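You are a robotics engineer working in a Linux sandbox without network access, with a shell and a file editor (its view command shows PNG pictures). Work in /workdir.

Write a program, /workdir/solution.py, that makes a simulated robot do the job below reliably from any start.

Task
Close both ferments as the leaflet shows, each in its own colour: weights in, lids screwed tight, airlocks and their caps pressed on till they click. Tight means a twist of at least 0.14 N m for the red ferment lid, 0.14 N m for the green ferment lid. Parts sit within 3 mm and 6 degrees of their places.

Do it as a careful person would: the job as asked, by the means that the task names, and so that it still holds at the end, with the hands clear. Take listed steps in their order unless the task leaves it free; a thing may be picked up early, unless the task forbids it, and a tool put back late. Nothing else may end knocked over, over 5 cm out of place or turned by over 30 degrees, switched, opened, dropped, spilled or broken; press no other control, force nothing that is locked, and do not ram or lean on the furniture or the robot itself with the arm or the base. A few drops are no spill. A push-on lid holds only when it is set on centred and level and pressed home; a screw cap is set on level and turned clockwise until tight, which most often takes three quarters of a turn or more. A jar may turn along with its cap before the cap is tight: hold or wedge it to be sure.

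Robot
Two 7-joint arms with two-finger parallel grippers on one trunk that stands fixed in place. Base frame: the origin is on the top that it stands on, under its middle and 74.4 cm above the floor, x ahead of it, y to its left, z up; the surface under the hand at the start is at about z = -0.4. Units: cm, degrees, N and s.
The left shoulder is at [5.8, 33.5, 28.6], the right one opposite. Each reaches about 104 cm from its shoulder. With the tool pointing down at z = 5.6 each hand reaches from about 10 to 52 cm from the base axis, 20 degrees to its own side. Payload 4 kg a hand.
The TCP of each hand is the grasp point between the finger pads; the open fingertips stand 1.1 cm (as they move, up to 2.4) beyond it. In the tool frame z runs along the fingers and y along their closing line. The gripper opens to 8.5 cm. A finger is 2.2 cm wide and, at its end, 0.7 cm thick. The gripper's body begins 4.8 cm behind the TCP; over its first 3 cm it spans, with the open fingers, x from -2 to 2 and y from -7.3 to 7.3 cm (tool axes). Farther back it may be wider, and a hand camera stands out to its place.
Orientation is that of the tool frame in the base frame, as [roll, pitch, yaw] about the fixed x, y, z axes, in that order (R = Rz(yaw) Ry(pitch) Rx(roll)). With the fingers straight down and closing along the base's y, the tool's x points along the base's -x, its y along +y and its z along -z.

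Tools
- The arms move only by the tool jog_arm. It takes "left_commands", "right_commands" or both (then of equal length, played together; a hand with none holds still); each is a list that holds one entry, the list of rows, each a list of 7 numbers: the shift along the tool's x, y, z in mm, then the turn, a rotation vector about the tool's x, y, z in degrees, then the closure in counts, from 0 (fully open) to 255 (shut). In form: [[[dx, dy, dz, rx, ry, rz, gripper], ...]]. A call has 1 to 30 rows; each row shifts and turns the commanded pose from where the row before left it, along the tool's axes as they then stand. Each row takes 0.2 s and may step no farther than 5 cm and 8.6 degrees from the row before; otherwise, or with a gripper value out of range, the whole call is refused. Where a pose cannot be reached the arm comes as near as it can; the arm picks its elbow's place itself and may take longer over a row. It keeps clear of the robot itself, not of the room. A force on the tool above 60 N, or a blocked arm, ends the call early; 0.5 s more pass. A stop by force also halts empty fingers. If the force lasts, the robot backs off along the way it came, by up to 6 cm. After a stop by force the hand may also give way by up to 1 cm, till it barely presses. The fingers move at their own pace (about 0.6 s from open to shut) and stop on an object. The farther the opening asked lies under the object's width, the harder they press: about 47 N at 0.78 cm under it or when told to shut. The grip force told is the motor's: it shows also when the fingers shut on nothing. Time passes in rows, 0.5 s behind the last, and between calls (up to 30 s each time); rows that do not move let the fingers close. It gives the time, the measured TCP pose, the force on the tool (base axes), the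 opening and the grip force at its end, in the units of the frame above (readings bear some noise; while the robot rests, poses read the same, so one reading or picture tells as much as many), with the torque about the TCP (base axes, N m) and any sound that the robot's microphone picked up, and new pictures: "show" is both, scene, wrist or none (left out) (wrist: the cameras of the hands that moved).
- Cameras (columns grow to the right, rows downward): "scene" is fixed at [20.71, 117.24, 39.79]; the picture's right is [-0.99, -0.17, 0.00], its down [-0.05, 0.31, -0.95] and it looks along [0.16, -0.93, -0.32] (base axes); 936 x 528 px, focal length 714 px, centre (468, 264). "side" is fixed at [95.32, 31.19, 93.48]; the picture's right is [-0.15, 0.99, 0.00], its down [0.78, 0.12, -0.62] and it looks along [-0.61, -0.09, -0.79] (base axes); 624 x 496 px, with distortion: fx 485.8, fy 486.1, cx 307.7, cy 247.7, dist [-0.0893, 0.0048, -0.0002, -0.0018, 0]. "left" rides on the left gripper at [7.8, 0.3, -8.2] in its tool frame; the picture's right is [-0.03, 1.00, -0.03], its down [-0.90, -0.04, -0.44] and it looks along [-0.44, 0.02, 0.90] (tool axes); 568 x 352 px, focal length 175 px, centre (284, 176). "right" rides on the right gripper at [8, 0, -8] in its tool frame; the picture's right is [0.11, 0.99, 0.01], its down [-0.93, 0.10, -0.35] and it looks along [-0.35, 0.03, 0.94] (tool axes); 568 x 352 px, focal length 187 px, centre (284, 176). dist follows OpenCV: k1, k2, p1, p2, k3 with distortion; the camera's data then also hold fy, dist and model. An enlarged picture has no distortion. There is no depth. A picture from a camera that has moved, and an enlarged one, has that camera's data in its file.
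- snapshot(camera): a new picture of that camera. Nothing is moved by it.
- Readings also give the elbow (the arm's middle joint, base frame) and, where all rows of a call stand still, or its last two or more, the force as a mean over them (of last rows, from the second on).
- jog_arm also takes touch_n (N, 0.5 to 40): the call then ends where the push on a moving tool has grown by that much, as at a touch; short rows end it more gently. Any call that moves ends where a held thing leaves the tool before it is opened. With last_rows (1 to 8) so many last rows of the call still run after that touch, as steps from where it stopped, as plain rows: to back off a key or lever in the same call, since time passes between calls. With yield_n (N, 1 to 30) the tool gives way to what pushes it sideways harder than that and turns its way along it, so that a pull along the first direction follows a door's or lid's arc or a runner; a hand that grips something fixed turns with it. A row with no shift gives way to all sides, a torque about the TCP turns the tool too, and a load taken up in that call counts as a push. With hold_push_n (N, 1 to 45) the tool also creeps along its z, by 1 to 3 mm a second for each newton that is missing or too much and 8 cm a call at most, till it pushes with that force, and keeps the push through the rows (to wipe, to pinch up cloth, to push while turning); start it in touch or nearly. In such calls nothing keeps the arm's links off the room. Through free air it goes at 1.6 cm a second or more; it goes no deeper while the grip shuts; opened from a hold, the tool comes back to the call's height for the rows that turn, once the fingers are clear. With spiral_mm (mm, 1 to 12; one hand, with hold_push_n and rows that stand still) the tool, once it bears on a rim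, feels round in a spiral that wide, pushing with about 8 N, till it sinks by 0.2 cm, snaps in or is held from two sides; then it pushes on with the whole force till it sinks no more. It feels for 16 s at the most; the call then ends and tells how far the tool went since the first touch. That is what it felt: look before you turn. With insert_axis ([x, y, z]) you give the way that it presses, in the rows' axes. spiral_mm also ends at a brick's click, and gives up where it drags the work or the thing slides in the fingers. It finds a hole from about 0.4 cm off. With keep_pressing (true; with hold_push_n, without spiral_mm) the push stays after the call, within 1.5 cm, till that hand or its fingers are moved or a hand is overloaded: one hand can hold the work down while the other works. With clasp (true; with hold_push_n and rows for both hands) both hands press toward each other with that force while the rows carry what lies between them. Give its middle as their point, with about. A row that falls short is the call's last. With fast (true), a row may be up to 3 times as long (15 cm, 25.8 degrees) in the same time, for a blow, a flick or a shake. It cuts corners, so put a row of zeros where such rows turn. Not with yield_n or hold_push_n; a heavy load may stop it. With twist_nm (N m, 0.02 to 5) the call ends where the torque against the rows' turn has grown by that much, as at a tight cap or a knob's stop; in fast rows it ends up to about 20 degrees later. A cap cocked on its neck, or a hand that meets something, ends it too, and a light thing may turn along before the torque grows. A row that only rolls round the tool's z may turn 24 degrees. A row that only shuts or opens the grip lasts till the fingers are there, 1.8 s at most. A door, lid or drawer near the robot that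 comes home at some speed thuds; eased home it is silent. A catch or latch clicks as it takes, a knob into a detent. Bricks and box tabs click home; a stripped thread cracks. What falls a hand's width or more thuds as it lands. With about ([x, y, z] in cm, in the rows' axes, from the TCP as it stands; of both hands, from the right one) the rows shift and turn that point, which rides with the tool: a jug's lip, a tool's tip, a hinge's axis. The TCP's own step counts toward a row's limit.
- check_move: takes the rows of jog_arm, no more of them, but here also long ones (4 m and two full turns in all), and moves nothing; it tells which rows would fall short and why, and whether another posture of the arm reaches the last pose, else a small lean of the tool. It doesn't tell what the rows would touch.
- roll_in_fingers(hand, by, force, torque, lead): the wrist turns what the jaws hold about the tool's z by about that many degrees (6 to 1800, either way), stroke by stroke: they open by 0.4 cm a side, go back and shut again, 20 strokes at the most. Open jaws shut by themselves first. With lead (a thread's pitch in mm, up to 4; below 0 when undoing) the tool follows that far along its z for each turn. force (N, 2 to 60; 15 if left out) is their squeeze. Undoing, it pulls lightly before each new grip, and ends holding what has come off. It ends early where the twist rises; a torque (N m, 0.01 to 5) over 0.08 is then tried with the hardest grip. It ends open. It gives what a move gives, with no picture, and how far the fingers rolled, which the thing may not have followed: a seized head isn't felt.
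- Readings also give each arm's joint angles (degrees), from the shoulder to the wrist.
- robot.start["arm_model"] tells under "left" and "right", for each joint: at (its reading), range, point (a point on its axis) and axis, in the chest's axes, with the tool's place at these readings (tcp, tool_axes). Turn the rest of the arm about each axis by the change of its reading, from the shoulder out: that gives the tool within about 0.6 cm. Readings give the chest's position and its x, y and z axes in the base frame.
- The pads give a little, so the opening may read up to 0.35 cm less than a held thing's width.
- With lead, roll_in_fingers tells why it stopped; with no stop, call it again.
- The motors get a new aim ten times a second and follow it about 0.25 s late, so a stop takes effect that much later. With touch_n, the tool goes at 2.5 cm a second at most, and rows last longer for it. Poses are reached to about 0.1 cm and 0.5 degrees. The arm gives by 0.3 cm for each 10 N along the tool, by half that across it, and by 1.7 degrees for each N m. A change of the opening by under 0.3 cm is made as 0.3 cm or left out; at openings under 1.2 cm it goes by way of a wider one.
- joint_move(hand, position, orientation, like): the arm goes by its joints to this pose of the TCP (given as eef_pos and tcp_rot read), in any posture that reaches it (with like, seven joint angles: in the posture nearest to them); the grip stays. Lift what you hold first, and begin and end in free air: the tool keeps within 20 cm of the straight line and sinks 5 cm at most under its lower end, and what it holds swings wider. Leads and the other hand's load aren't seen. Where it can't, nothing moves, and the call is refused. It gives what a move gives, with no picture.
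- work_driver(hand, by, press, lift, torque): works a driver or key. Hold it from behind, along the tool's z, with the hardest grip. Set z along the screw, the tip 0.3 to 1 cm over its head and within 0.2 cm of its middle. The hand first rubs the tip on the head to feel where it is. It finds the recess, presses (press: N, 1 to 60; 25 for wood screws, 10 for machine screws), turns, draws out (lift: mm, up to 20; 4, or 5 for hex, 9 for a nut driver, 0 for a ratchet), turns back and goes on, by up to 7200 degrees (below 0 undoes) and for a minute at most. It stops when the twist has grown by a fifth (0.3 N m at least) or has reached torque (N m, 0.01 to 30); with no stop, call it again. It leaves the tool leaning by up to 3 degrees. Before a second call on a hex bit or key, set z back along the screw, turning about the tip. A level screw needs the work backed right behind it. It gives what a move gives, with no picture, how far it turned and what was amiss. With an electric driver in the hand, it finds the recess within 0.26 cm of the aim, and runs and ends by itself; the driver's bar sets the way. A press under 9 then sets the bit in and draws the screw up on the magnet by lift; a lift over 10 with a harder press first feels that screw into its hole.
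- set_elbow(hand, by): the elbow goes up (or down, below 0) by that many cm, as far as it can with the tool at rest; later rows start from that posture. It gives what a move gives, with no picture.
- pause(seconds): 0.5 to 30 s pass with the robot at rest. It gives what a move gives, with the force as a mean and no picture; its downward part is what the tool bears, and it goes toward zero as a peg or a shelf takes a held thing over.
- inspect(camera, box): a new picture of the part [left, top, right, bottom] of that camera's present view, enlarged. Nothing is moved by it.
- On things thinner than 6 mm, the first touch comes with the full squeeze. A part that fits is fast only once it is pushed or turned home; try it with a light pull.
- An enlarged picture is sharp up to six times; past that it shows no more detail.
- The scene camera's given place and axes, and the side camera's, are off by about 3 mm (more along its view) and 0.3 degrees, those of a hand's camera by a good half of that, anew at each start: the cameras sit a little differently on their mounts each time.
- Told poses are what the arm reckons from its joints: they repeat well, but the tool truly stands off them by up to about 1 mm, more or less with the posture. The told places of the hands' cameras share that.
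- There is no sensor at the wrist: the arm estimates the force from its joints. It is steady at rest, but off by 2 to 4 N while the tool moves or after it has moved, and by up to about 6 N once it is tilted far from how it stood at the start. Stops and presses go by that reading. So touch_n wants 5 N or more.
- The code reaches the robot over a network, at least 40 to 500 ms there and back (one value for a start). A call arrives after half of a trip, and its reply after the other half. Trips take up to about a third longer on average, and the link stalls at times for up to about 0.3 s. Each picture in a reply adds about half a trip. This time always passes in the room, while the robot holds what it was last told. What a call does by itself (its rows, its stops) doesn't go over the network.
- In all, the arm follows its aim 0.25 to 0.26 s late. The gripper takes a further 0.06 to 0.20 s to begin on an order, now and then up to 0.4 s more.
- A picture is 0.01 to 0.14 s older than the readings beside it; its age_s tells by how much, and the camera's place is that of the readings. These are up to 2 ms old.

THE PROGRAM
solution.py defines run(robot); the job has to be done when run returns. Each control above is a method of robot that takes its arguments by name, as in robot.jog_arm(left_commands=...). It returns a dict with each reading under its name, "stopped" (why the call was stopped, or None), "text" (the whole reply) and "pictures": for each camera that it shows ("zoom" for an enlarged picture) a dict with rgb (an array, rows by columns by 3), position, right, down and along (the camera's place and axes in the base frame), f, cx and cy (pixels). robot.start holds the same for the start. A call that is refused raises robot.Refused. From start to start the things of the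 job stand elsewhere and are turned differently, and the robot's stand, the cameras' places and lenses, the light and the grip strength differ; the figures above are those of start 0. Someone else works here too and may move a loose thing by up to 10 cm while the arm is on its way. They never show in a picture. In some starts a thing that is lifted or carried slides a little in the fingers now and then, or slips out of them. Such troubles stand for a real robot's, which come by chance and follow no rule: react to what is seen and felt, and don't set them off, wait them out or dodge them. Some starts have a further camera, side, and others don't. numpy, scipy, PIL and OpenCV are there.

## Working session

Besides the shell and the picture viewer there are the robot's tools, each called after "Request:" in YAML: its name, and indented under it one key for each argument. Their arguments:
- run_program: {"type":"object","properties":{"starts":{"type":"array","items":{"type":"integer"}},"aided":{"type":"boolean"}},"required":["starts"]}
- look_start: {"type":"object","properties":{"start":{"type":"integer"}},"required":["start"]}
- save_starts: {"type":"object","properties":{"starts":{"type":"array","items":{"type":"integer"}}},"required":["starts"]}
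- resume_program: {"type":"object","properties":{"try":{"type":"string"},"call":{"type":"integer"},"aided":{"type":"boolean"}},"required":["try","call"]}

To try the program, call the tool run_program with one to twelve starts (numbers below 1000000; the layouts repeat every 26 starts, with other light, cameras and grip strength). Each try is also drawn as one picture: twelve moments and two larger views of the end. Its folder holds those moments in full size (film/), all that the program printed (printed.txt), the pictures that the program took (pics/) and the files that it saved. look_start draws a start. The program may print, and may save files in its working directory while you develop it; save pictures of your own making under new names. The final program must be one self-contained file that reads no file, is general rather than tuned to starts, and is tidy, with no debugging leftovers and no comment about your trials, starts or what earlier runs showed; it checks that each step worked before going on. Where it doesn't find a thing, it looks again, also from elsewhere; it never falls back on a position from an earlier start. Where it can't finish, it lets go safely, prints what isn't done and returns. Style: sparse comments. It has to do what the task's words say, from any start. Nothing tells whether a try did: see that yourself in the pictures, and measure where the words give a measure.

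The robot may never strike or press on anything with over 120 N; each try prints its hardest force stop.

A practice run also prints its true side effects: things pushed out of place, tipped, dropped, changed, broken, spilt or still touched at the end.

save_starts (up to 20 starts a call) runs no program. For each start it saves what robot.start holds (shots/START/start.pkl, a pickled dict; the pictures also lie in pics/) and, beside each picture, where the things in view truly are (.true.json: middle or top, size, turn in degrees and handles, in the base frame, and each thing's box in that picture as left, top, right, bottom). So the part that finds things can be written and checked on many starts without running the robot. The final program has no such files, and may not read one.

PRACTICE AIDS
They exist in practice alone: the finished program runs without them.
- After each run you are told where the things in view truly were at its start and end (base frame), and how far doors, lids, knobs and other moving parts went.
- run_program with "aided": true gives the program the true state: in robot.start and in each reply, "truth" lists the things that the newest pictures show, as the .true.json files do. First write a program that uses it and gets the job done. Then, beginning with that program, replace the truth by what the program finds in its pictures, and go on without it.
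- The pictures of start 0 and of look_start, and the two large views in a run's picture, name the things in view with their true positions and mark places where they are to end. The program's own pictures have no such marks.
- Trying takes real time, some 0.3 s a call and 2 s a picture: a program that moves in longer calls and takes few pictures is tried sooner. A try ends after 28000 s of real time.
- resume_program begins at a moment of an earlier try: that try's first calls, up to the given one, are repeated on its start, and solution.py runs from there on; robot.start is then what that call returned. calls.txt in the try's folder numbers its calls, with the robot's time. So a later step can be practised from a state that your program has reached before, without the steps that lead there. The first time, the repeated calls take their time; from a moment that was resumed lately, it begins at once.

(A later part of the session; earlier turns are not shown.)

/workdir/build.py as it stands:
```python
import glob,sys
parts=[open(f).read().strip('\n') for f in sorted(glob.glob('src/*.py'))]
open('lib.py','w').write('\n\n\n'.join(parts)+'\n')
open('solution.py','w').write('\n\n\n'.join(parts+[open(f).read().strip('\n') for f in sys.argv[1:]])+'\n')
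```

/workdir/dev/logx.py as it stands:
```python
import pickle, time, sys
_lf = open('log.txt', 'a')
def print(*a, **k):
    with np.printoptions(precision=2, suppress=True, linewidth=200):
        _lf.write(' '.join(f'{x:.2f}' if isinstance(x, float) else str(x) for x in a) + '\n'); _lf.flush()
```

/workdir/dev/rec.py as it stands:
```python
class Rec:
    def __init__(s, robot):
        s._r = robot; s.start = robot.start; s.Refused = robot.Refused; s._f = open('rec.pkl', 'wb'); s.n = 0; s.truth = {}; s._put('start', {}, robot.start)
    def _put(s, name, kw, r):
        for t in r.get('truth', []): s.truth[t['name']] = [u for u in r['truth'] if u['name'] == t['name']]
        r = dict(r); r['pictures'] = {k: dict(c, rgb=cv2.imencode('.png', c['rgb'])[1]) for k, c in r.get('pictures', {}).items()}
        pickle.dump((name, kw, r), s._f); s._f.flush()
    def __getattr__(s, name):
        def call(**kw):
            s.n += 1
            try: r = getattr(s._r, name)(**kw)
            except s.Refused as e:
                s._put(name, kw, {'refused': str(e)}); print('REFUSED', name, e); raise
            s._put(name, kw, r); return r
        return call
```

```bash
cd /workdir && cat src/00_head.py src/*chain*.py src/*hand*.py
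```

```text
"""Close two small ferments: jars into the stand, then weights, lids, airlocks, bells and caps.

Every part is a body of revolution, found by fitting its outline in the hand cameras.
Lengths are in cm and angles in degrees. A part's pose is its foot (the middle of its
underside) and its axis (which points up once it is fitted).
"""
import contextlib
import functools
import itertools
import re
from dataclasses import dataclass, field

import cv2
import numpy as np
from scipy import ndimage
from scipy.spatial.transform import Rotation

X, Y, UP = np.eye(3)


class Setback(Exception):
    """A step did not work; it may be tried again after a new look."""


class Dropped(Setback):
    """The held part has left the fingers."""


class Lost(Setback):
    """The stand, or what is on it, is not where it was."""


def norm(v):
    return np.linalg.norm(v, axis=-1)


def unit(v):
    v = np.asarray(v, float)
    return v / np.maximum(norm(v), 1e-9)[..., None]


def dot(a, b):
    return np.einsum('...i,...i->...', a, b)


def angle(a, b):
    return np.degrees(np.arccos(np.clip(dot(unit(a), unit(b)), -1, 1)))


def turn(axis, degrees):
    return Rotation.from_rotvec(unit(axis) * np.radians(degrees)[..., None]).as_matrix()


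def direction(tilt, azimuth):
    """Unit vectors that lean by tilt from the vertical toward azimuth."""
    t, a = np.broadcast_arrays(np.radians(tilt), np.radians(azimuth))
    return np.stack([np.sin(t) * np.cos(a), np.sin(t) * np.sin(a), np.cos(t)], -1)


def bearing(v):
    return np.degrees(np.arctan2(v[..., 1], v[..., 0]))


def wrap(degrees):
    return (degrees + 180) % 360 - 180


def ramp(value, low, high):
    return np.clip((value - low) / (high - low), 0, 1)


def frame(z, x):
    """Axes (as columns) with this z, and with x as near to the given one as can be."""
    z = unit(z)
    y = unit(np.cross(z, x))
    return np.stack(np.broadcast_arrays(np.cross(y, z), y, z), -1)


def any_frame(z):
    return frame(z, X if abs(z[2]) > 0.7 else UP)


def swing(a, b):
    """The least rotation that takes direction a to b."""
    return turn(np.cross(a, b), angle(a, b))


def at_height(point, z):
    return np.array([point[0], point[1], z])


def grid(*axes):
    return np.stack(np.meshgrid(*axes, indexing='ij'), -1).reshape(-1, len(axes)).astype(float)


def circle(radius, height=0.0, count=16):
    return radius * direction(90, np.arange(count) * 360 / count) + height * UP


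@dataclass
class Pose:
    """A place and axes (as columns); both may carry leading batch dimensions."""
    p: np.ndarray
    rot: np.ndarray = field(default_factory=lambda: np.eye(3))

    def __post_init__(self):
        batch = np.broadcast_shapes(self.p.shape[:-1], self.rot.shape[:-2])
        self.p, self.rot = np.broadcast_to(self.p, batch + (3,)), np.broadcast_to(self.rot, batch + (3, 3))

    @property
    def axis(self):
        return self.rot[..., 2]

    @property
    def flat(self):
        return Pose(self.p.reshape(-1, 3), self.rot.reshape(-1, 3, 3))

    def at(self, height):
        return self.p + height * self.axis

    def shifted(self, by):
        return Pose(self.p + by, self.rot)

    def advanced(self, by):
        return Pose(self.at(by), self.rot)

    def spun(self, degrees):
        return Pose(self.p, self.rot @ turn(UP, degrees))

    def place(self, points):
        return self.p[..., None, :] + points @ self.rot.swapaxes(-1, -2)

    def inverse(self):
        rot = self.rot.swapaxes(-1, -2)
        return Pose(-dot(rot, self.p[..., None, :]), rot)

    def near(self, other, distance, degrees):
        spin = Rotation.from_matrix(self.rot.T @ other.rot).magnitude()
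        return norm(self.p - other.p) < distance and np.degrees(spin) < degrees

    def __matmul__(self, other):
        return Pose(self.p + dot(self.rot, other.p[..., None, :]), self.rot @ other.rot)

    def __getitem__(self, index):
        return Pose(self.p[index], self.rot[index])


ORIGIN = Pose(np.zeros(3))
DOWN = frame(-UP, X)
# ---------------------------------------------------------------- arm and gripper geometry

class Chain:
    """Kinematics of one arm. Postures are planned with the elbow straight up."""

    def __init__(self, model, chest, chest_axes):
        axes = np.array(chest_axes)
        self.low, self.high = np.transpose(model['range']).astype(float)
        # A stretched elbow counts as a joint's end.
        self.low[3] += 18
        self.points = np.array(model['point']) @ axes + chest
        self.axes = unit(np.array(model['axis']) @ axes)
        self.tcp = np.array(model['tcp']) @ axes + chest
        self.rot = (np.array(model['tool_axes']) @ axes).T
        upright = self._forward(-np.array([model['at']]))
        self.points, self.axes, self.tcp, self.rot = (item[0] for item in upright)
        self.signs = np.sign(self.axes.sum(1))
        self.shoulder = at_height(self.points[0], self.points[1, 2])
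        self.upper, self.fore = np.diff(self.points[[1, 3, 5], 2])
        self.offset = self.points[5, 1] - self.points[0, 1]
        self.wrist = self.rot.T @ (self.points[5] - self.tcp)

    def _forward(self, q):
        rot, shift = np.tile(np.eye(3), (len(q), 1, 1)), np.zeros((len(q), 3))
        points, axes = [], []
        for point, axis, degrees in zip(self.points, self.axes, q.T):
            points.append(rot @ point + shift)
            axes.append(rot @ axis)
            rot = rot @ turn(axis, degrees)
            shift = points[-1] - rot @ point
        return np.stack(points, 1), np.stack(axes, 1), rot @ self.tcp + shift, rot @ self.rot

    def forward(self, q):
        return Pose(*self._forward(q)[2:])

    def spine(self, q):
        """Points along the middle of the arm, from the shoulder to the TCP."""
        points, _, tcp, _ = self._forward(q)
        knots = [points[:, 1], points[:, 3], points[:, 5], tcp]
        return np.concatenate([np.linspace(a, b, 8, axis=1) for a, b in itertools.pairwise(knots)], 1)

    def solve(self, poses):
        """Both wrist solutions for each pose, shaped (n, 2, 7)."""
        p, rot = poses.flat.p, poses.flat.rot
        wrist = p + rot @ self.wrist - self.shoulder
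        out = np.sqrt(np.maximum(norm(wrist[:, :2]) ** 2 - self.offset ** 2, 1))
        azimuth = bearing(wrist) - np.degrees(np.arctan2(self.offset, out))
        span = out ** 2 + wrist[:, 2] ** 2 - self.upper ** 2 - self.fore ** 2
        elbow = np.arccos(np.clip(span / (2 * self.upper * self.fore), -1, 1))
        inner = np.arctan2(self.fore * np.sin(elbow), self.upper + self.fore * np.cos(elbow))
        lean, elbow = np.degrees(np.arctan2(out, wrist[:, 2]) - inner), np.degrees(elbow)
        rest = (turn(UP, azimuth) @ turn(Y, lean + elbow)).swapaxes(1, 2) @ rot @ self.rot.T
        roll, bend = bearing(rest[:, :, 2]), angle(rest[:, :, 2], UP)
        spin = bearing(rest[:, 2] * [-1, 1, 1])
        q = np.stack([azimuth, lean, 0 * lean, elbow, roll, bend, spin], -1)
        flipped = q * [1, 1, 1, 1, 1, -1, 1] + [0, 0, 0, 0, 180, 0, 180]
        return wrap(np.stack([q, flipped], 1) * self.signs)

    def nearest(self, poses, like):
        """The postures that continue from `like`; they may lie beyond the joints' ends."""
        like = np.atleast_2d(like)[:, None]
        change = wrap(self.solve(poses) - like)
        best = np.abs(change).sum(-1).argmin(1)
        return (like + change)[np.arange(len(best)), best]

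    def easiest(self, poses):
        both = self.solve(poses)
        return both[np.arange(len(both)), self.strain(both).argmin(1)]

    def slack(self, q):
        """Degrees left to the nearest end of a joint."""
        return np.minimum(q - self.low, self.high - q).min(-1)

    def raised(self, q, top, span):
        """The posture with its tool at least this high and its wrist at most this far out, as the joints allow."""
        pose = self.forward(q[None])
        out = at_height(pose.p[0] + pose.rot[0] @ self.wrist - self.shoulder, 0)
        moved = pose.shifted(max(top - pose.p[0, 2], 0) * UP - max(norm(out) - span, 0) * unit(out))
        return self.nearest(moved, q)[0].clip(np.minimum(self.low + 8, q), np.maximum(self.high - 8, q))

    def strain(self, q):
        """How awkward the postures are; infinite where they can't be taken."""
        slack = self.slack(q)
        cost = (q[..., 6] / 170) ** 4 + (q[..., 4] / 110) ** 2 + np.maximum(0, 1 - slack / 12) ** 2
        cost = cost + 0.6 * ramp(np.abs(q[..., 5]), 20, 0) + 0.8 * (q[..., 5] < 0) + 1.5 * ramp(q[..., 3], 60, 20)
        return np.where(slack > 2, cost, np.inf)


OPEN = 8.5


def fingertips(opening):
    return grid([0], [-opening / 2, opening / 2], [reach(opening)])


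def reach(width):
    """How far the fingertips stand beyond the TCP at this opening."""
    return np.sqrt(5.715 ** 2 - (width / 2 - 0.6) ** 2) - 3.315


def tool_blocks(width):
    """The gripper and wrist as convex clouds of points in the tool frame, the two pads first."""
    inner, tip = width / 2, reach(width)
    pad = np.vstack([grid([-1.1, 0, 1.1], [inner, inner + 0.72], tip - np.array([0.35, 1.2, 2.4, 3.7])),
                     grid([-0.8, 0, 0.8], [inner, inner + 0.72], [tip])])
    back = grid([-0.75, 0.75], [inner + 0.7, inner + 1.35], tip - np.array([0.7, 2.0, 3.7]))
    knuckle = np.vstack([grid([-1.9, 0, 1.9], [inner + 0.1, inner + 1.4], [tip - 3.9, tip - 5.2]),
                         grid([-1.4, 1.4], [inner + 3.2], [tip - 4.6, tip - 5.8])])
    link = np.vstack([knuckle[-4:], grid([-1.4, 1.4], [6.3 + 0.15 * inner], [-6.2 - 0.6 * inner, -9]),
                      grid([-1.9, 1.9], [inner + 0.1], [tip - 4.6]), grid([-1.9, 1.9], [1.0], [-8])])
    blocks = [block * [1, side, 1] for block in (pad, back, knuckle, link) for side in (1, -1)]
    blocks.append(np.vstack([grid([-1.7, 0, 1.7], [-2, 0, 2], [-4.8]), grid([-1.7, 1.7], [-4.2, 4.2], [-8])]))
    blocks.append(np.vstack([circle(4.0, z, 10) for z in (-10, -13, -19, -23)]))
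    blocks.append(np.vstack([circle(5.0, z, 10) for z in (-27, -31, -35)]))
    blocks.append(grid([6.4, 9.9], [-1.9, 1.9], [-8.0, -11.5]))
    blocks.append(grid([-5.8], [-1.9, 1.9], [-8.1, -11.9]))
    blocks.append(circle(8.2, -14.5, 14))
    return blocks
# ---------------------------------------------------------------- one arm

class Hand:
    """One arm with its gripper and camera. `held` is the pose of its `part` in the tool frame."""

    def __init__(self, robot, readings, side):
        self.robot, self.readings, self.side = robot, readings, side
        self.chain = Chain(readings['arm_model'][side], readings['chest position'], readings['chest axes'])
        self.mirror = np.array([1, np.sign(self.chain.shoulder[1]), 1])
        picture = readings['pictures'][side]
        self.mount = self.pose.inverse() @ camera_of(picture)
        self.f, self.centre = picture['f'], np.array([picture['cx'], picture['cy']])
        self.correction, self.opening = ORIGIN, OPEN
        self.other = self.part = self.held = self.taken_at = None
        self.clicked = False

    def read(self, name):
        return np.array(self.readings[f'{self.side}_{name}'])

    @property
    def pose(self):
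        return Pose(self.read('eef_pos'), Rotation.from_euler('xyz', self.read('tcp_rot'), degrees=True).as_matrix())

    @property
    def load(self):
        return self.pose @ self.held

    @property
    def width(self):
        return float(self.read('gripper_width'))

    @property
    def posture(self):
        return self.chain.nearest(self.pose, self.read('joint angles'))[0]

    @property
    def roll(self):
        """How far the wrist is turned clockwise."""
        return self.read('joint angles')[6] * np.sign(self.chain.axes[6] @ self.chain.rot[:, 2])

    @property
    def cloud(self):
        """Points on the gripper and its load, in the tool frame."""
        load = [self.held.place(self.part.shape.cloud)] if self.part else []
        return np.vstack(tool_blocks(max(self.width, self.opening)) + load)

    def note(self, reply):
        self.readings.update(reply)
        self.clicked |= bool(re.search('heard:.*(snap|click)', reply['text']))
        if self.part and ('left the tool' in reply['text'] or self.width < self.opening + 0.12):
            part = self.part
            part.pose, self.part, self.held = self.load, None, None
            raise Dropped(f'the {part} slipped out')
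        return reply['stopped']

    def jog(self, steps, **options):
        """Play rows of shifts and turns; return why they stopped early, if they did."""
        closure = round(255 * (1 - np.clip(self.opening / OPEN, 0, 1)))
        rows = [[*map(float, step), closure] for step in steps]
        for first in range(0, len(rows), 30):
            if stop := self.note(self.robot.jog_arm(**{f'{self.side}_commands': [rows[first:first + 30]]}, **options)):
                return stop
        return None

    def follow(self, path, **options):
        """Play a path whose first pose stands for the present one."""
        starts = Pose(np.vstack([self.pose.p, path.p[1:-1]]), np.concatenate([[self.pose.rot], path.rot[1:-1]]))
        steps = starts.inverse() @ path[1:]
        return self.jog(np.c_[10 * steps.p, Rotation.from_matrix(steps.rot).as_rotvec(degrees=True)], **options)

    def line(self, goal, speed=15.0, **options):
        start = self.pose
        spin = Rotation.from_matrix(start.rot.T @ goal.rot).as_rotvec(degrees=True)
        shares = np.linspace(0, 1, 2 + int(max(norm(goal.p - start.p) / speed / 0.2, norm(spin) / 8)))[:, None]
        turns = Rotation.from_rotvec(shares * spin, degrees=True).as_matrix()
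        return self.follow(Pose(start.p + shares * (goal.p - start.p), start.rot @ turns), **options)

    def swing_to(self, goal, posture):
        """Go by the joints; return why that stopped early, if it did. The arm stays put if it finds no way."""
        angles = Rotation.from_matrix(goal.rot @ turn(Y, 0.01)).as_euler('xyz', degrees=True)
        try:
            return self.note(self.robot.joint_move(hand=self.side, position=goal.p.tolist(),
                                                   orientation=angles.tolist(), like=posture.tolist()))
        except self.robot.Refused:
            return None

    def trim(self, goal):
        """Go straight to the goal, and take up what is left of the move."""
        for _ in range(3):
            if not self.pose.near(goal, 0.04, 0.3):
                self.line(goal, 6)
        if not self.pose.near(goal, 0.3, 2):
            raise Setback(f'the {self.side} hand is kept from its place')

    def grip(self, opening):
        self.opening = min(opening, OPEN)
        self.jog(np.zeros((1, 6)))

    def release(self, opening):
        if self.part:
            self.part.pose = self.load
        self.part = self.held = None
        self.grip(opening)

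    def enlarge(self, middle, zoom):
        size = np.rint(2 * self.centre / zoom)
        corner = np.clip(np.rint(middle - size / 2), 0, 2 * self.centre - size)
        box = [int(value) for value in (*corner, *(corner + size))]
        return self.robot.inspect(camera=self.side, box=box)['pictures']['zoom']

    def picture_of(self, cloud):
        local = (self.pose @ self.mount).inverse().place(cloud)
        pixels = self.f * local[:, :2] / np.maximum(local[:, 2:], 1) + self.centre
        low, high = pixels.min(0), pixels.max(0)
        return self.enlarge((low + high) / 2, np.clip((2 * self.centre / (high - low)).min(), 1.2, 5.5))

    def view(self, picture, with_load=False):
        """The picture with the gripper masked out, and with_load its part too."""
        view = View(picture, self.correction)
        for block in tool_blocks(self.width)[:9]:
            view.hide(self.pose.place(block))
        if self.part and with_load:
            for r, low, high in self.part.shape.body:
                view.hide(self.load.place(np.vstack([circle(r + 0.1, low - 0.1), circle(r + 0.1, high)])))
        return view

    def look(self, shape, pose, margin=1.2, with_load=True):
        cloud = (pose.place(shape.cloud)[:, None] + circle(margin, 0, 6)).reshape(-1, 3)
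        return self.view(self.picture_of(cloud), with_load)

    def would_see(self, tools, points):
        """Which points would be in the picture with the tool at each of these poses."""
        camera, (columns, rows) = self.pose @ self.mount, 2 * self.centre.astype(int)
        blank = dict(zip(('right', 'down', 'along'), camera.rot.T), position=camera.p, f=self.f,
                     cx=self.centre[0], cy=self.centre[1], rgb=np.zeros((rows, columns, 3)))
        return self.view(blank, True).shows((self.pose @ tools.inverse()).place(points))

    def snapshot(self):
        return self.view(self.robot.snapshot(camera=self.side)['pictures'][self.side])

    def panorama(self):
        middles = self.centre * grid([0.685, 1.315], [0.333, 0.953])
        return self.view(stitch([self.enlarge(middle, 3) for middle in middles]))

    def calibrate(self):
        self.grip(OPEN)
        pads = [self.pose.place(grid([-2, 2], side * np.array([3.5, 5.8]), [-2, 2])) for side in (1, -1)]
        correction, match = camera_correction(self.pose, [View(self.picture_of(pad)) for pad in pads])
        if match > 0.7:
            self.correction = correction
```

```bash
cd /workdir && cat src/30_world.py src/15_shapes.py
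```

```text
# ---------------------------------------------------------------- what is where

BENCH = ((2, 64), (-76, 82))
COLOURS = ('red', 'green')
ARM_POST = Round([(7, -2, 1), (5.2, 0, 21), (6.5, 21, 36)])
MAST = [(Round([(8, -2, 12)]), ORIGIN), (Round([(3, 0, 80)]), Pose(10 * UP, turn(Y, -16)))]
# Each kind of part: what carries it, the height of its foot on that, and how far it slides in.
SEATS = {
    'jar': (None, 0.2, 1.9),
    'weight': ('jar', 7.83, 3.67),
    'lid': ('jar', 10.22, 1.28),
    'airlock': ('lid', 0.78, 1.22),
    'bell': ('airlock', 3.22, 5.28),
    'cap': ('airlock', 7.67, 0.83),
}


@dataclass(eq=False)
class Part:
    kind: str
    ferment: str
    pose: Pose = None
    fitted: bool = False
    astray: bool = False
    tries: int = 0
    false_places: list = field(default_factory=list)
    bumps: list = field(default_factory=list)

    @property
    def shape(self):
        return SHAPES[self.kind]

    @property
    def colour(self):
        return 'pale' if self.kind in ('weight', 'bell') else self.ferment

    @property
    def entry(self):
        return SEATS[self.kind][2]

    @property
    def middle(self):
        return self.pose.at(self.shape.height / 2)

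    @property
    def lies_either_way(self):
        """Whether its ends can't be told apart from above."""
        return self.kind in ('jar', 'bell', 'cap') and abs(self.pose.axis[2]) < 0.5

    def __str__(self):
        return f"{self.ferment} ferment's {self.kind}"


class World:
    """The table, the stand, the boards, the parts, and all other things as a field of distances."""

    CELL, CORNER, SIZE = 0.7, np.array([-10, -95, -3]), (140, 272, 60)

    def __init__(self, shoulders):
        self.parts = {(colour, kind): Part(kind, colour) for kind in SHAPES for colour in COLOURS}
        self.posts = [(ARM_POST, Pose(at_height(shoulder, 0))) for shoulder in shoulders] + MAST
        self.table, self.stand, self.boards = 0, None, []
        self.sockets = {}
        self.clutter = np.full(self.SIZE, 50, np.float32)

    def ring(self, colour):
        return self.stand @ self.sockets[colour][0]

    def carrier(self, part):
        return self.parts.get((part.ferment, SEATS[part.kind][0]))

    def stack(self, colour):
        return [part for part in self.parts.values() if part.fitted and part.ferment == colour]

    def seat(self, part):
        carrier = self.carrier(part)
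        return (carrier.pose if carrier else self.ring(part.ferment)) @ Pose(SEATS[part.kind][1] * UP)

    def read_furniture(self, views):
        stands = find_slabs(STAND, views, BENCH, (-0.9, 0.1), 3)
        if not stands or stands[0].match < 0.4:
            raise Setback('the stand is not in sight')

        def redder_first(stand):
            labels = np.array([(stand @ place).place(LABEL) for place, _ in STAND.sockets])
            hues = [sample(view.hues()[0], view.project(labels)).mean(1) for view in views if view.shows(labels).all()]
            return sum(first - second for first, second in hues)

        ways = [stands[0].pose @ Pose(np.zeros(3), turn(UP, yaw)) for yaw in (0, 180)]
        ways[1] = ways[1].shifted(ways[0].place(RING_MIDDLE)[0] - ways[1].place(RING_MIDDLE)[0])
        self.stand = refine(STAND, max(ways, key=lambda way: abs(redder_first(way))), views, LEVEL).pose
        self.sockets = dict(zip(COLOURS, STAND.sockets[::1 if redder_first(self.stand) > 0 else -1]))
        self.table = self.stand.p[2]
        self.boards = []
        for fit in find_slabs(BOARD, views, BENCH, [self.table], 7):
            apart = all(norm(fit.pose.p - slab.p) > 12 for slab in [self.stand, *self.boards])
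            if apart and fit.match > 0.45 and tint_of(BOARD, fit.pose, 'pale', views) < 0.3:
                self.boards.append(Pose(at_height(fit.pose.p, self.table), fit.pose.rot))
        del self.boards[len(COLOURS):]
        for part in self.parts.values():
            if part.fitted:
                part.pose = self.seat(part)

    def perches(self):
        """The tops of what is on the stand, where a falling part may come to rest."""
        for colour in COLOURS:
            tops = [part.pose.at(part.shape.height) for part in self.stack(colour)]
            yield max([self.ring(colour).at(RING.height), *tops], key=lambda top: top[2])

    def sinking(self, shape, pose):
        """How deep a part at this pose would be in the table or a board."""
        under = at_height(pose.at(shape.height / 2), self.table + THICK / 2)
        on_board = any(BOARD.distance(board.inverse().place(under[None]))[0] < -0.5 for board in self.boards)
        return self.table + on_board * THICK * (abs(pose.axis[2]) > 0.95) + shape.underside(pose.axis) - pose.p[2]

    def seek(self, part, views, area):
        """Search these views for a loose part, away from where the others are."""
        shape, others = part.shape, [other for other in self.parts.values() if other.pose and other is not part]

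        def doubt(place):
            taken = any(other.shape.distance(other.pose.inverse().place(place[None]))[0] < 0.1 for other in others)
            refuted = sum(norm(place - false) < 2 for false in part.false_places)
            remote = min(norm((place - slab.p)[:2]) for slab in [self.stand, *self.boards])
            return taken + 0.12 * refuted + 0.015 * max(remote - 20, 0) * (not part.tries)

        def merit(result):
            score, fit = result
            overturned = fit.pose.axis[2] < -0.2 and area is BENCH and not part.tries
            unlikely = overturned + ramp(self.sinking(shape, fit.pose), 0.4, 1.2)
            return score - doubt(fit.pose.at(shape.height / 2)) - 0.2 * unlikely

        zones = [(area, self.table)]
        if part.tries:
            zones += [(top[:2, None] + [-5, 5], top[2] - THICK) for top in self.perches()]
        results = [result for zone in zones for result in search(shape, part.colour, views, *zone, doubt)]
        if not results:
            return Fit(None, 0)
        rough = max(results, key=merit)[1]
        return max(rough, polish(shape, rough.pose, nearest_views(views, rough.pose.at(shape.height / 2))))

    def read_parts(self, views):
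        loose = [part for part in self.parts.values() if not part.fitted]
        for part in loose:
            part.pose = None
        for kind in ('lid', 'weight', 'cap', 'jar', 'airlock', 'bell'):
            pair = [part for part in loose if part.kind == kind]
            for part in pair:
                best = Fit(None, 0.75 * part.shape.sure)
                for area in [BENCH, *(board.p[:2, None] + [-17, 17] for board in self.boards)]:
                    if best.match < 1.1 * part.shape.sure:
                        best = max(best, self.seek(part, views, area))
                part.pose = best.pose
            if len(pair) == 2 and all(part.colour == 'pale' and part.pose for part in pair):
                first, second = pair
                if (first.pose.p - second.pose.p) @ (self.ring(first.ferment).p - self.ring(second.ferment).p) < 0:
                    first.pose, second.pose = second.pose, first.pose
        for part in loose:
            part.astray = not part.pose or part.pose.axis[2] < -0.2

    def read_clutter(self, points):
        self.clutter[:] = 50
        points = points[points[:, 2] > self.table + 1]
        beside_stand = STAND.distance(self.stand.inverse().place(points) * [1, 1, 0]) > 0
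        points = points[beside_stand & (self.gaps(points, floor=False) > 2)]
        cells = np.rint((points - self.CORNER) / self.CELL).astype(int)
        cells = cells[((cells >= 0) & (cells < self.SIZE)).all(1)]
        counts = np.zeros(self.SIZE, np.float32)
        np.add.at(counts, tuple(cells.T), 1)
        solid = (counts > 0) & (27 * ndimage.uniform_filter(counts, 3) > 5.5)
        levels = np.arange(self.SIZE[2])
        tops = ndimage.grey_closing((solid * levels).max(2), (3, 9))
        patches = ndimage.label(tops, np.ones((3, 3)))[0]
        tops[np.bincount(patches.ravel())[patches] < 12] = 0
        free = levels >= tops[..., None] + (tops[..., None] > 0)
        outside, inside = (np.float32(ndimage.distance_transform_edt(side, self.CELL)) for side in (free, ~free))
        self.clutter = np.where(free, outside, self.CELL - inside)

    def gaps(self, points, without=(), floor=True):
        """The distance from each point to the nearest thing, as far as 6 cm."""
        flat = points.reshape(-1, 3)
        cells = (flat - self.CORNER) / self.CELL
        gaps = np.minimum(ndimage.map_coordinates(self.clutter, cells.T, order=1, mode='nearest'), 6)
        if floor:
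            gaps = np.minimum(gaps, flat[:, 2] - self.table)
        bodies = [(part.shape, part.pose) for part in self.parts.values() if part.pose and part not in without]
        bodies += [(STAND, self.stand)] * bool(self.stand) + [(BOARD, board) for board in self.boards]
        for shape, pose in bodies + self.posts:
            corners = pose.place(shape.cloud)
            near = ((flat > corners.min(0) - 6) & (flat < corners.max(0) + 6)).all(1)
            gaps[near] = np.minimum(gaps[near], shape.distance(pose.inverse().place(flat[near])))
        return gaps.reshape(points.shape[:-1])

    def hides(self, points, eyes, without):
        """Which points lie behind other parts, for each of the eyes."""
        hidden = np.zeros((len(eyes), len(points)), bool)
        for part in self.parts.values():
            if part.pose and part not in without:
                into = part.pose.inverse()
                hidden |= part.shape.hides(into.place(points), into.place(eyes)[:, None], part.shape.body)
        return hidden
# ---------------------------------------------------------------- the parts' shapes

class Round:
    """A body of revolution.

    body, core (which shows the colour) and opaque are cylinders (radius, low, high);
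    rings (radius, height) are the circles that show as edges, inner ones only through the bore in its foot;
    sure is the share of its outline that has to be found for it to count as seen.
    """

    def __init__(self, body, rings=((1, 0),), core=None, opaque=None, sure=0.55, bore=0, inner=()):
        self.body, self.core, self.sure, self.bore = np.array(body), core or body[0], sure, bore
        self.ends_alike = len(body) == 1
        self.flip = self.core[1] + self.core[2]
        self.opaque = np.array(opaque or body) + [-0.1, 0.1, -0.15]
        self.radius, self.height = self.body[:, 0].max(), self.body[:, 2].max()
        circles = [circle(r, h, int(12 + 8 * r)) for r, h in (*inner, *rings)]
        self.inner_count = sum(map(len, circles[:len(inner)]))
        self.ring_points = np.vstack(circles)
        self.ring_steps = np.vstack([np.cross(UP, c) * 2 * np.pi / len(c) for c in circles])
        walls = []
        for r, low, high in body:
            heights, step = np.linspace(low, high, int(2 + 1.3 * (high - low)), endpoint=False, retstep=True)
            walls += [(r, side, h + step / 2, step) for h in heights for side in (1, -1)]
        self.walls = np.array(walls)
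        self.cloud = np.vstack([circle(r, h, 12) for r, low, high in body
                                for h in np.linspace(low, high, int(2 + (high - low) / 2))])
        r, low, high = self.core
        self.inside = np.vstack([circle(0.7 * r, low + share * (high - low), 5) for share in (0.1, 0.5, 0.9)])

    def hides(self, points, eye, cylinders=None):
        """Whether the body lies between these points and the eye, all in its own frame."""
        ray = eye - points + 1e-6
        hidden = False
        for r, low, high in self.opaque if cylinders is None else cylinders:
            a, b = (low - points[..., 2]) / ray[..., 2], (high - points[..., 2]) / ray[..., 2]
            first, last = np.maximum(np.minimum(a, b), 0), np.minimum(np.maximum(a, b), 1)
            t = np.clip(-dot(points[..., :2], ray[..., :2]) / dot(ray[..., :2], ray[..., :2]), first, last)
            hidden = hidden | (last > first) & (norm(points[..., :2] + t[..., None] * ray[..., :2]) < r)
        return hidden

    def outline(self, pose, eye):
        """Points on the edges, the step along the edge at each, and which of them face the eye."""
        facing = Pose(pose.p, frame(pose.axis, eye - pose.p))
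        eye = facing.inverse().place(eye[None])
        r, side, h, step = self.walls.T
        cos = np.minimum(r / eye[..., 0], 1)
        wall = np.stack(np.broadcast_arrays(r * cos, side * r * np.sqrt(1 - cos ** 2), h), -1)
        rings = np.broadcast_to(self.ring_points, wall.shape[:-2] + self.ring_points.shape)
        points = np.concatenate([rings, wall], -2)
        steps = np.vstack([self.ring_steps, np.outer(step, UP)])
        shown, inner = ~self.hides(points, eye), points[..., :self.inner_count, :]
        crossing = inner + (eye - inner) * inner[..., 2:] / (inner[..., 2:] - np.minimum(eye[..., 2:], 0))
        shown[..., :self.inner_count] = norm(crossing) < self.bore
        return facing.place(points), steps @ facing.rot.swapaxes(-1, -2), shown

    def distance(self, points):
        """Signed distance of points in the body's frame."""
        radial, nearest = norm(points[..., :2]), np.inf
        for r, low, high in self.body:
            out, over = radial - r, np.abs(points[..., 2] - (low + high) / 2) - (high - low) / 2
            gap = np.hypot(np.maximum(out, 0), np.maximum(over, 0)) + np.minimum(np.maximum(out, over), 0)
            nearest = np.minimum(nearest, gap)
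        return nearest

    def underside(self, axis):
        """How far the lowest point lies below the foot."""
        rise = axis[..., 2, None]
        r, low, high = self.body.T
        return (r * np.sqrt(np.maximum(1 - rise ** 2, 0)) - np.minimum(low * rise, high * rise)).max(-1)


class Wire:
    """Straight edges, each given by its two ends."""

    def __init__(self, lines, spacing=1.0):
        lines = [np.linspace(a, b, 2 + int(norm(np.subtract(b, a)) / spacing)) for a, b in lines]
        self.steps = np.vstack([np.diff(line, axis=0) for line in lines])
        self.points = np.vstack([line[1:] for line in lines]) - self.steps / 2

    def outline(self, pose, eye):
        return pose.place(self.points), self.steps @ pose.rot.swapaxes(-1, -2), np.ones(len(self.points), bool)


class Slab(Wire):
    """A flat block with sockets (x, y, shape) standing on it."""

    def __init__(self, length, width, sockets):
        self.half = np.array([length, width, THICK]) / 2
        self.sockets = [(Pose(np.array([x, y, THICK])), shape) for x, y, shape in sockets]
        corners = np.array([[1, 1, 2], [-1, 1, 2], [-1, -1, 2], [1, -1, 2], [1, 1, 2]])
        self.cloud = corners * self.half
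        self.inside = grid([-0.8, -0.3, 0.3, 0.8], [-0.8, 0, 0.8], [2]) * self.half
        super().__init__(itertools.pairwise(corners * (self.half - 0.04)))

    def outline(self, pose, eye):
        pieces = [super().outline(pose, eye)] + [shape.outline(pose @ place, eye) for place, shape in self.sockets]
        return tuple(np.concatenate(column) for column in zip(*pieces))

    def distance(self, points):
        out = np.abs(points - self.half * UP) - self.half
        nearest = norm(np.maximum(out, 0)) + np.minimum(out.max(-1), 0)
        for place, shape in self.sockets:
            nearest = np.minimum(nearest, shape.distance(points - place.p))
        return nearest


PADS = Wire([np.multiply(line, [1, side, 1]) for side in (1, -1) for line in (
    [(-1.108, 4.307, -2.0), (-1.108, 4.307, 0.3)], [(-0.5, 4.307, 1.224), (0.5, 4.307, 1.224)],
    [(0.97, 4.45, 1.075), (0.97, 4.85, 1.075)], [(1.1, 4.979, -0.2), (1.1, 4.979, 0.5)])], 0.1)
THICK = 1.2
RING = Round([(4.1, 0, 2.1)], [(4.08, 2.1), (3.3, 2.1), (4.1, 0)])
HOLDER = Round([(1.1, 0, 1.2)], [(1.1, 1.2), (0.55, 1.2), (1.1, 0)])
STAND = Slab(22.4, 11, [(-5.6, 0.4, RING), (5.6, 0.4, RING)])
RING_MIDDLE = np.array([[0, 0.4, 0]])
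LABEL = grid(np.linspace(-2.9, 2.9, 20), [-5.6, -5.2, -4.8], [0])
BOARD = Slab(25, 18, [(-0.54, 4.7, HOLDER)])
JAR_IN_RING = Round([(4.1, 0, 2.1), (3.0, 2.1, 9.5), (2.64, 10.0, 11.5)],
                    [(4.08, 2.1), (4.1, 0), (2.64, 11.5), (2.38, 11.5), (2.7, 7.84)],
                    opaque=[(4.1, 0, 2.1), (3.0, 0, 7.8)], sure=0.35)
PATCH = Round([(12, 0, 3)], [(3, 0), (9, 0)])
SHAPES = {
    'jar': Round([(3.0, 0.5, 9.5), (2.64, 10.0, 11.5), (2.7, 0, 7.8)],
                 [(2.64, 11.5), (2.38, 11.5), (2.7, 7.84), (1.67, 7.58), (1.67, 0.35), (2.33, 0.35)],
                 core=(2.2, 1, 7.2), opaque=[(2.6, 1, 6.7), (1.67, 0.35, 7.6)], sure=0.35),
    'weight': Round([(2.15, 0, 1.2), (0.69, 1.2, 2.8)],
                    [(2.12, 1.07), (2.09, 0.13), (0.68, 2.69), (0.69, 1.28)],
                    opaque=[(2.15, 0.1, 1.2), (0.69, 1.2, 2.8)]),
    'lid': Round([(3.05, 0, 1.6), (0.9, 1.6, 2.0)],
                 [(3.03, 1.58), (3.05, 0), (2.75, 0), (0.9, 1.97), (0.9, 1.6)],
                 bore=2.72, inner=[(2.75, 1.4), (0.92, 1.2)]),
    'airlock': Round([(0.45, 0, 2.9), (1.6, 2.9, 8.5)],
                     [(1.6, 8.5), (1.43, 8.5), (1.6, 2.9), (1.62, 5.0), (1.62, 5.6), (0.73, 1.3), (0.3, 0)],
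                     core=(1.6, 2.9, 8.5), sure=0.45),
    'bell': Round([(1.05, 0, 3.8)], [(1.04, 3.76), (1.05, 0.01), (0.88, 0)], bore=0.9),
    'cap': Round([(1.91, 0, 1.3)], [(1.85, 1.27), (1.92, 0.97), (1.92, 0), (1.66, 0)], bore=1.65,
                 inner=[(1.66, 1.1)]),
}
```

```bash
cd /workdir && cp solution.py tmp/solution_v6.py && python3 build.py dev/logx.py dev/rec.py dev/debug.py && cat dev/dry.py; cat mont.py
```

```text
"""Kinematic dry run: dry.py first last step [v]"""
import sys, os; sys.path.insert(0, 'dev')
os.environ['OPENBLAS_NUM_THREADS'] = '1'
import pickle, time, traceback, builtins
import lib
from lib import *
from ik import IK
cv2.setNumThreads(1); np.set_printoptions(precision=1, suppress=True, linewidth=200)
LAY = pickle.load(open('data/layouts.pkl', 'rb')); S = {}; V = 'v' in sys.argv
def say(*a): S['log'].append(' '.join(f'{x:.1f}' if isinstance(x, (float, np.floating)) else str(x) for x in a)); V and builtins.print(S['log'][-1], flush=True)
lib.print = say
def where():
    f = sys._getframe(); n = []
    while f:
        if f.f_code.co_filename.endswith('lib.py'): n.append(f.f_code.co_name)
        f = f.f_back
    return [x for x in n if x not in ('jog', 'follow', 'run', 'attempt', 'fit', '<listcomp>')][::-1]
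class Fake:
    class Refused(Exception): pass
    def __init__(s, start):
        s.start = dict(start); s.ik = {}; s.q = {}; s.w = {}; s.block = {}; s.clock = 0; s.n = 0
        for h in ('left', 'right'):
            s.ik[h] = IK(Chain(start['arm_model'][h], start['chest position'], start['chest axes'])); s.q[h] = np.array(start[h + '_joint angles']); s.w[h] = 8.5; s.block[h] = 0
    def reply(s, text='', F=0, M=0):
        r = dict(text=text, stopped=None, clock=s.clock); s.n += 1
        for h in s.q:
            _, _, p, R = s.ik[h].fk(s.q[h])
            r.update({h + '_eef_pos': p, h + '_tcp_rot': Rotation.from_matrix(R).as_euler('xyz', degrees=True), h + '_joint angles': s.q[h], h + '_gripper_width': s.w[h], h + '_contact_force': [0, 0, F], h + '_moment': [0, 0, M]})
        return r
    def meets(s, h, q):
        o = 'left' if h == 'right' else 'right'
        a = s.ik[h].c.spine(np.atleast_2d(q)); b = s.ik[o].c.spine(s.q[o][None])[0]
        return norm(a[:, :22, None] - b).min((1, 2)) < 11.5
    def check(s, h, qs):
        if not len(qs): return
        j = S['job']; hand = j.hands[h == 'right']; w = S['true']; qs = np.array(qs); wh = where(); part = S.get('part')
        tools = hand.chain.forward(qs); free = 'travel' in wh or 'unwind' in wh
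        without = [hand.part] if free and 'wind' not in wh and 'tighten' not in wh else [part] + (w.stack(part.ferment) if part else [])
        cloud = np.vstack(tool_blocks(s.w[h]))
        if free or (wh[-2:] == ['line_up', 'line']): cloud = hand.cloud if hand.part else cloud; without = without if free else [hand.part]
        g = np.minimum(w.gaps(tools.place(cloud), without).min(1), w.gaps(hand.chain.spine(qs)[:, 8:16]).min(1) - 4)
        if g.min() < (0.5 if free else -0.15) and not (wh[-1] == 'grip' or 'set_down' in wh and not free and g.min() > -0.6):
            i = g.argmin(); P = tools[i].place(cloud); k = w.gaps(P, without).argmin()
            say('  NEAR' if g.min() > 0 else '  HIT', f'{g.min():.2f}', h, '/'.join(wh), part, 'at', P[k], 'tool pt', cloud[k], f'row {i}/{len(g)}')
    def jog_arm(s, left_commands=None, right_commands=None, **o):
        h = 'left' if left_commands else 'right'; rows = (left_commands or right_commands)[0]; ik = s.ik[h]; q = s.q[h]; _, _, p, R = ik.fk(q); qs = []
        assert 1 <= len(rows) <= 30
        for r in rows:
            r = np.array(r)
            if norm(r[:3]) > 50 or norm(r[3:6]) > (24 if not r[:5].any() else 8.6): say('  REFUSED row', r, where()); raise s.Refused('row')
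        for i, r in enumerate(rows):
            p = p + R @ np.array(r[:3]) / 10; R = R @ Rotation.from_rotvec(r[3:6], degrees=True).as_matrix()
            q, ep, er = ik.step(q, p, R, 25); qs.append(q); s.clock += .2
            if ep > 1 or er > 3: say('  SHORT', h, '/'.join(where()), S.get('part'), p, q.round()); break
        m = s.meets(h, np.array(qs))
        if m.any(): say('  MEETS', h, '/'.join(where()), S.get('part')); qs = qs[:m.argmax()]
        if qs: s.q[h] = qs[-1]
        s.clock += .6; s.w[h] = max(OPEN * (1 - rows[0][6] / 255), s.block[h]); s.check(h, qs)
        kp = bool(o.get('keep_pressing'))
        return s.reply('heard: a snap' if o.get('hold_push_n', 0) == 32 else '', 35 * kp, .4 * kp)
    def joint_move(s, hand, position, orientation, like):
        ik = s.ik[hand]; q, ep, er = ik.step(np.clip(like, ik.c.low, ik.c.high), np.array(position), Rotation.from_euler('xyz', orientation, degrees=True).as_matrix(), 60)
        qs = np.linspace(s.q[hand], q, 12); P = ik.c.forward(qs).p; d = P[-1] - P[0]
        off = norm(P - P[0] - np.outer(np.clip((P - P[0]) @ d / (d @ d + 1e-9), 0, 1), d)).max()
        if ep > .5 or er > 2 or off > 20 or P[:, 2].min() < min(P[0, 2], P[-1, 2]) - 5 or s.meets(hand, qs).any():
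            if 'unwind' not in where(): say('  REFUSED swing', '/'.join(where()), s.q[hand].round(), q.round())
            raise s.Refused('no way')
        if V and 'unwind' not in where(): say('  swing', s.q[hand].round(), q.round())
        s.q[hand] = q; s.clock += 3; s.check(hand, qs); return s.reply()
same = lambda shape, pose, *a, **k: Fit(pose, 1.)
def _refine(shape, pose, views, loose=None, *a, **k):
    if shape is SHAPES['bell'] and loose is SIDEWAYS and 'centre' not in where(): return Fit(pose.shifted(.3 * direction(90, S['rng'].uniform(0, 360))), 1.)
    return Fit(pose, 1.)
lib.refine = _refine; lib.track = lib.realign = same; lib.fit_held = lambda shape, tool, held, view: Fit(tool @ held, 1.); lib.openness = lambda *a: 0.
lib.surface_points = lambda *a: np.zeros((0, 3))
for n in ('look', 'panorama', 'snapshot', 'calibrate'): setattr(Hand, n, lambda *a, **k: None)
Job.confirm = lambda *a: True
World.seek = lambda w, part, *a: Fit(part.pose, 1.)
_clutter = World.read_clutter
World.read_parts = World.read_clutter = lambda *a: None
def _furn(w, views):
    if w is S['true']: return
    for k, p in w.parts.items(): p.pose = S['true'].parts[k].pose
    vars(w).update({k: v for k, v in vars(S['true']).items() if k != 'parts'}); S['true'] = w
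World.read_furniture = _furn
def hook(cls, name, before=None, after=None):
    f = getattr(cls, name)
    def g(self, *a, **k):
        before and before(self, *a); r = f(self, *a, **k); after and after(self, r, *a); return r
    setattr(cls, name, g)
def _picked(j, k, p):
    j.robot.block[k.hand.side] = k.grasp.width; S['picks'] += 1
    if V or k.cost > 12: say('  pick', p, k.hand.side, 'cost', k.cost, 'at', p.middle, 'tilt', round(angle(p.pose.axis, UP)), 'tooltilt', round(angle(k.tool.axis, -UP)), k.hand.posture.round(), *(['STAGE', k.rest.p] if k.rest else []))
hook(Job, 'approach', after=_picked)
hook(Job, 'attempt', lambda j, p: S.update(part=p))
hook(Job, 'wind', lambda j, h, *a: j.robot.block.update({h.side: 6.1}), lambda j, r, h, *a: j.robot.block.update({h.side: 0}))
hook(Hand, 'release', lambda h, *a: 'wind' in where() or h.robot.block.update({h.side: 0}))
def make(seed):
    rng = S['rng'] = np.random.default_rng(seed); key = seed if seed < 26 else rng.choice(list(LAY)); L = LAY[key]
    sh = [np.array([6, y, 28.6]) for y in (33, -33)]; note = f'layout {key}'
    while True:
        T = ORIGIN if seed < 26 else Pose(np.array([rng.uniform(-6, 6), rng.uniform(-30, 30), 0]), turn(UP, rng.uniform(-25, 25)))
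        w = World(sh); w.table = L['table']; w.stand = T @ Pose(*L['stand']); w.boards = [T @ Pose(*b) for b in L['boards']]
        w.sockets = dict(zip(COLOURS, STAND.sockets[::1 if L['redfirst'] else -1]))
        for k, p in w.parts.items(): p.pose = T @ Pose(*L['parts'][k])
        feet = np.array([at_height(x, w.table + .6) for x in sh])
        if seed < 26: break
        if 17 < w.stand.p[0] < 33 and -19 < w.stand.p[1] < 22 and all(12 < b.p[0] < 41 and -56 < b.p[1] < 64 and abs(bearing(b.rot[:, 0]) + 90) < 19 and BOARD.distance(b.inverse().place(feet)).min() > 5.5 for b in w.boards) and STAND.distance(w.stand.inverse().place(feet)).min() > 7 and all(norm((p.middle - feet)[:, :2]).min() > 9.5 for p in w.parts.values()): break
    _clutter(w, np.repeat(T.place(L['pts']), 6, 0) + rng.uniform(-.3, .3, (6 * len(L['pts']), 3)) * [1, 1, 0])
    for mode in ([] if seed < 26 else ['move', 'drop']):
        p = rng.choice(list(w.parts.values())); s = p.shape; old = p.pose
        for _ in range(200):
            axis = old.axis; c = old.at(s.height / 2) + rng.uniform(3, 10) * direction(90, rng.uniform(0, 360))
            if mode == 'drop':
                c += rng.uniform() * (w.ring(p.ferment).p - old.p)
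                axis = direction(rng.choice({'jar': [0, 90], 'weight': [0, 0, 132], 'lid': [0, 0, 170], 'airlock': [90], 'bell': [0, 90, 90, 180], 'cap': [0, 180]}[p.kind]), rng.uniform(0, 360))
            elif p.kind == 'airlock' and axis[2] > .5: axis = direction(90, rng.uniform(0, 360))
            on = any(BOARD.distance(b.inverse().place(at_height(c, w.table + .6)[None]))[0] < -.59 for b in w.boards)
            pose = Pose(at_height(c - s.height / 2 * axis, w.table + on * THICK + s.underside(axis)), any_frame(axis))
            pts = pose.place(s.cloud)
            if w.gaps(pts + .3 * UP, [p]).min() > .1 and norm((c - feet)[:, :2]).min() > 9.5 and c[0] > 6: p.pose = pose; note += f' {mode} {p} {p.middle} {angle(axis, UP):.0f}'; break
    return L, w, note + f' stand {w.stand.p[:2]} ring {min(norm((w.ring(c).p - feet)[:, :2]).min() for c in COLOURS):.0f}'
def dry(seed):
    L, w, note = make(seed); r = Fake(L['start']); S.update(true=w, log=[], part=None, picks=0); t = time.time(); j = S['job'] = Job(r)
    try: j.run()
    except Exception: say('CRASH', traceback.format_exc())
    log = [x for i, x in enumerate(S['log']) if x not in S['log'][:i] and x != 'Both ferments are closed.']
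    builtins.print(f"## {seed} {note}: {r.clock:.0f}s {r.n} calls {S['picks']} picks {time.time() - t:.0f}r".replace("ferment's ", ''), *([] if V else [x.replace("ferment's ", '') for x in log[:14] + log[14:][-1:]]), sep='\n', flush=True)
if __name__ == '__main__':
    for seed in eval(sys.argv[1]):
        if seed >= 26 or seed in LAY: dry(seed)
import sys
from PIL import Image
out,cols,w=sys.argv[1],int(sys.argv[2]),int(sys.argv[3]); fs=sys.argv[4:]
ims=[]
for f in fs:
    crop=None
    if ':' in f: f,c=f.split(':'); crop=tuple(map(int,c.split(',')))
    im=Image.open(f).convert('RGB')
    if crop: im=im.crop(crop)
    ims.append(im.resize((w,int(im.height*w/im.width)),Image.LANCZOS))
h=max(i.height for i in ims)
W=Image.new('RGB',(cols*w,h*((len(ims)+cols-1)//cols)))
for i,im in enumerate(ims): W.paste(im,(i%cols*w,i//cols*h))
W.save(out)
```

Request:
run_program:
  starts: [203,205]
  aided: true

```text
start 203: the program ran to its end; ended at 1003 s after 659 calls; force stops 0; side effects: none; picture: runs/040_start203/film.png
truly, at the start (base frame, cm): ferment stand middle [25.8, -13.5, 1.1], turned -98.0 degrees; chilli jar middle [28.1, 17.3, 6.4], turned 79.0 degrees; pickle weight middle [35.9, 32.8, 2.0], turned -176.0 degrees; airlock bell middle [42.7, 25.4, 0.4], turned 90.0 degrees; gherkin jar middle [33.0, -54.9, 6.4], turned -105.0 degrees; pickle weight middle [23.9, -53.7, 2.0], turned -99.0 degrees; airlock bell middle [35.7, -38.4, 2.5], turned -99.0 degrees; red ferment lid middle [31.4, 26.1, 1.6], turned -132.0 degrees; red airlock middle [18.4, 22.3, 1.0], turned -72.0 degrees; red airlock cap middle [27.9, 36.7, 1.3], turned -23.0 degrees; green ferment lid middle [25.3, -44.9, 1.6], turned -99.0 degrees; green airlock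 middle [41.6, -37.7, 1.9], turned 23.0 degrees; green airlock cap middle [30.3, -34.1, 1.3], turned 7.0 degrees; ferment leaflet middle [58.8, 27.9, 12.7], turned -88.0 degrees; butter muslin middle [56.6, -10.0, 2.6], its own corners [[43.3, -9.6, 3.3], [53.6, -18.1, -0.1], [59.1, -21.2, 1.5], [56.3, -9.4, 6.0]], 28% lying open; chilli board middle [31.9, 26.6, 0.6], turned -95.0 degrees
truly, at the end (base frame, cm): ferment stand middle [25.8, -13.5, 1.1], turned -99.0 degrees; chilli jar middle [26.7, -7.9, 6.7], turned 78.0 degrees; pickle weight middle [26.7, -7.9, 10.1], turned 108.0 degrees; airlock bell middle [26.7, -7.9, 17.1], turned -66.0 degrees; gherkin jar middle [25.2, -18.9, 6.7], turned -25.0 degrees; pickle weight middle [25.1, -18.7, 10.1], turned -47.0 degrees; airlock bell middle [25.1, -18.9, 17.1], turned -44.0 degrees; red ferment lid middle [26.7, -7.9, 12.2], turned 137.0 degrees; red airlock middle [26.7, -7.9, 16.2], turned -107.0 degrees; red airlock cap middle [26.7, -7.9, 20.2], turned -62.0 degrees; green ferment lid middle [25.2, -18.9, 12.2], turned -167.0 degrees; green airlock middle [25.2, -18.9, 16.2], turned -53.0 degrees; green airlock cap middle [25.2, -18.9, 20.2], turned -47.0 degrees; address label middle [23.4, -95.5, 6.9], turned -92.0 degrees; fruit leather box middle [14.3, -91.7, 1.7], turned -91.0 degrees; label feeder middle [26.0, -95.6, 3.2], turned -92.0 degrees

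start 205: the program ran to its end; ended at 769 s after 495 calls; force stops 0; side effects: none; picture: runs/040_start205/film.png
truly, at the start (base frame, cm): ferment stand middle [18.6, 17.7, 0.8], turned -71.0 degrees; chilli jar middle [19.8, 52.1, 6.1], turned 6.0 degrees; pickle weight middle [8.4, 52.6, 1.8], turned -167.0 degrees; airlock bell middle [12.5, 58.6, 2.3], turned 33.0 degrees; gherkin jar middle [37.4, -14.5, 6.1], turned -83.0 degrees; pickle weight middle [28.5, -16.9, 1.8], turned -77.0 degrees; airlock bell middle [40.8, -4.6, 1.1], turned 128.0 degrees; red ferment lid middle [10.4, 65.9, 1.4], turned 170.0 degrees; red airlock middle [20.1, 65.9, 2.0], turned -17.0 degrees; red airlock cap middle [15.9, 74.7, 1.0], turned -21.0 degrees; green ferment lid middle [26.4, -8.2, 1.4], turned -77.0 degrees; green airlock middle [35.4, -6.1, 4.6], turned -77.0 degrees; green airlock cap middle [23.3, 0.3, 1.0], turned 62.0 degrees; ferment leaflet middle [39.6, 70.5, 12.4], turned -77.0 degrees; butter muslin middle [44.7, 36.4, 2.4], its own corners [[31.5, 37.9, 3.1], [41.0, 28.5, -0.4], [46.4, 25.0, 1.2], [44.5, 37.0, 5.7]], 28% lying open; gherkin board middle [30.9, -7.6, 0.4], turned -77.0 degrees
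truly, at the end (base frame, cm): ferment stand middle [18.6, 17.7, 0.8], turned -71.0 degrees; chilli jar middle [17.1, 23.2, 6.4], turned -84.0 degrees; pickle weight middle [16.9, 23.2, 9.9], turned 117.0 degrees; airlock bell middle [12.5, 58.6, 2.3], turned 33.0 degrees; gherkin jar middle [20.5, 12.4, 6.4], turned -92.0 degrees; pickle weight middle [20.4, 12.6, 9.9], turned -130.0 degrees; airlock bell middle [20.5, 12.5, 16.8], turned 138.0 degrees; red ferment lid middle [17.1, 23.2, 12.1], turned 133.0 degrees; red airlock middle [20.1, 65.5, 2.0], turned -94.0 degrees; red airlock cap middle [15.9, 74.7, 1.0], turned -21.0 degrees; green ferment lid middle [20.5, 12.4, 11.9], turned 157.0 degrees; green airlock middle [20.5, 12.4, 15.9], turned -71.0 degrees; green airlock cap middle [20.5, 12.4, 20.0], turned 51.0 degrees; little honey jar middle [18.0, -70.3, 2.6], turned -69.0 degrees; ferment leaflet middle [39.6, 70.5, 12.4], turned -77.0 degrees; mint tea caddy middle [28.1, -67.4, 2.7], turned -87.0 degrees
```

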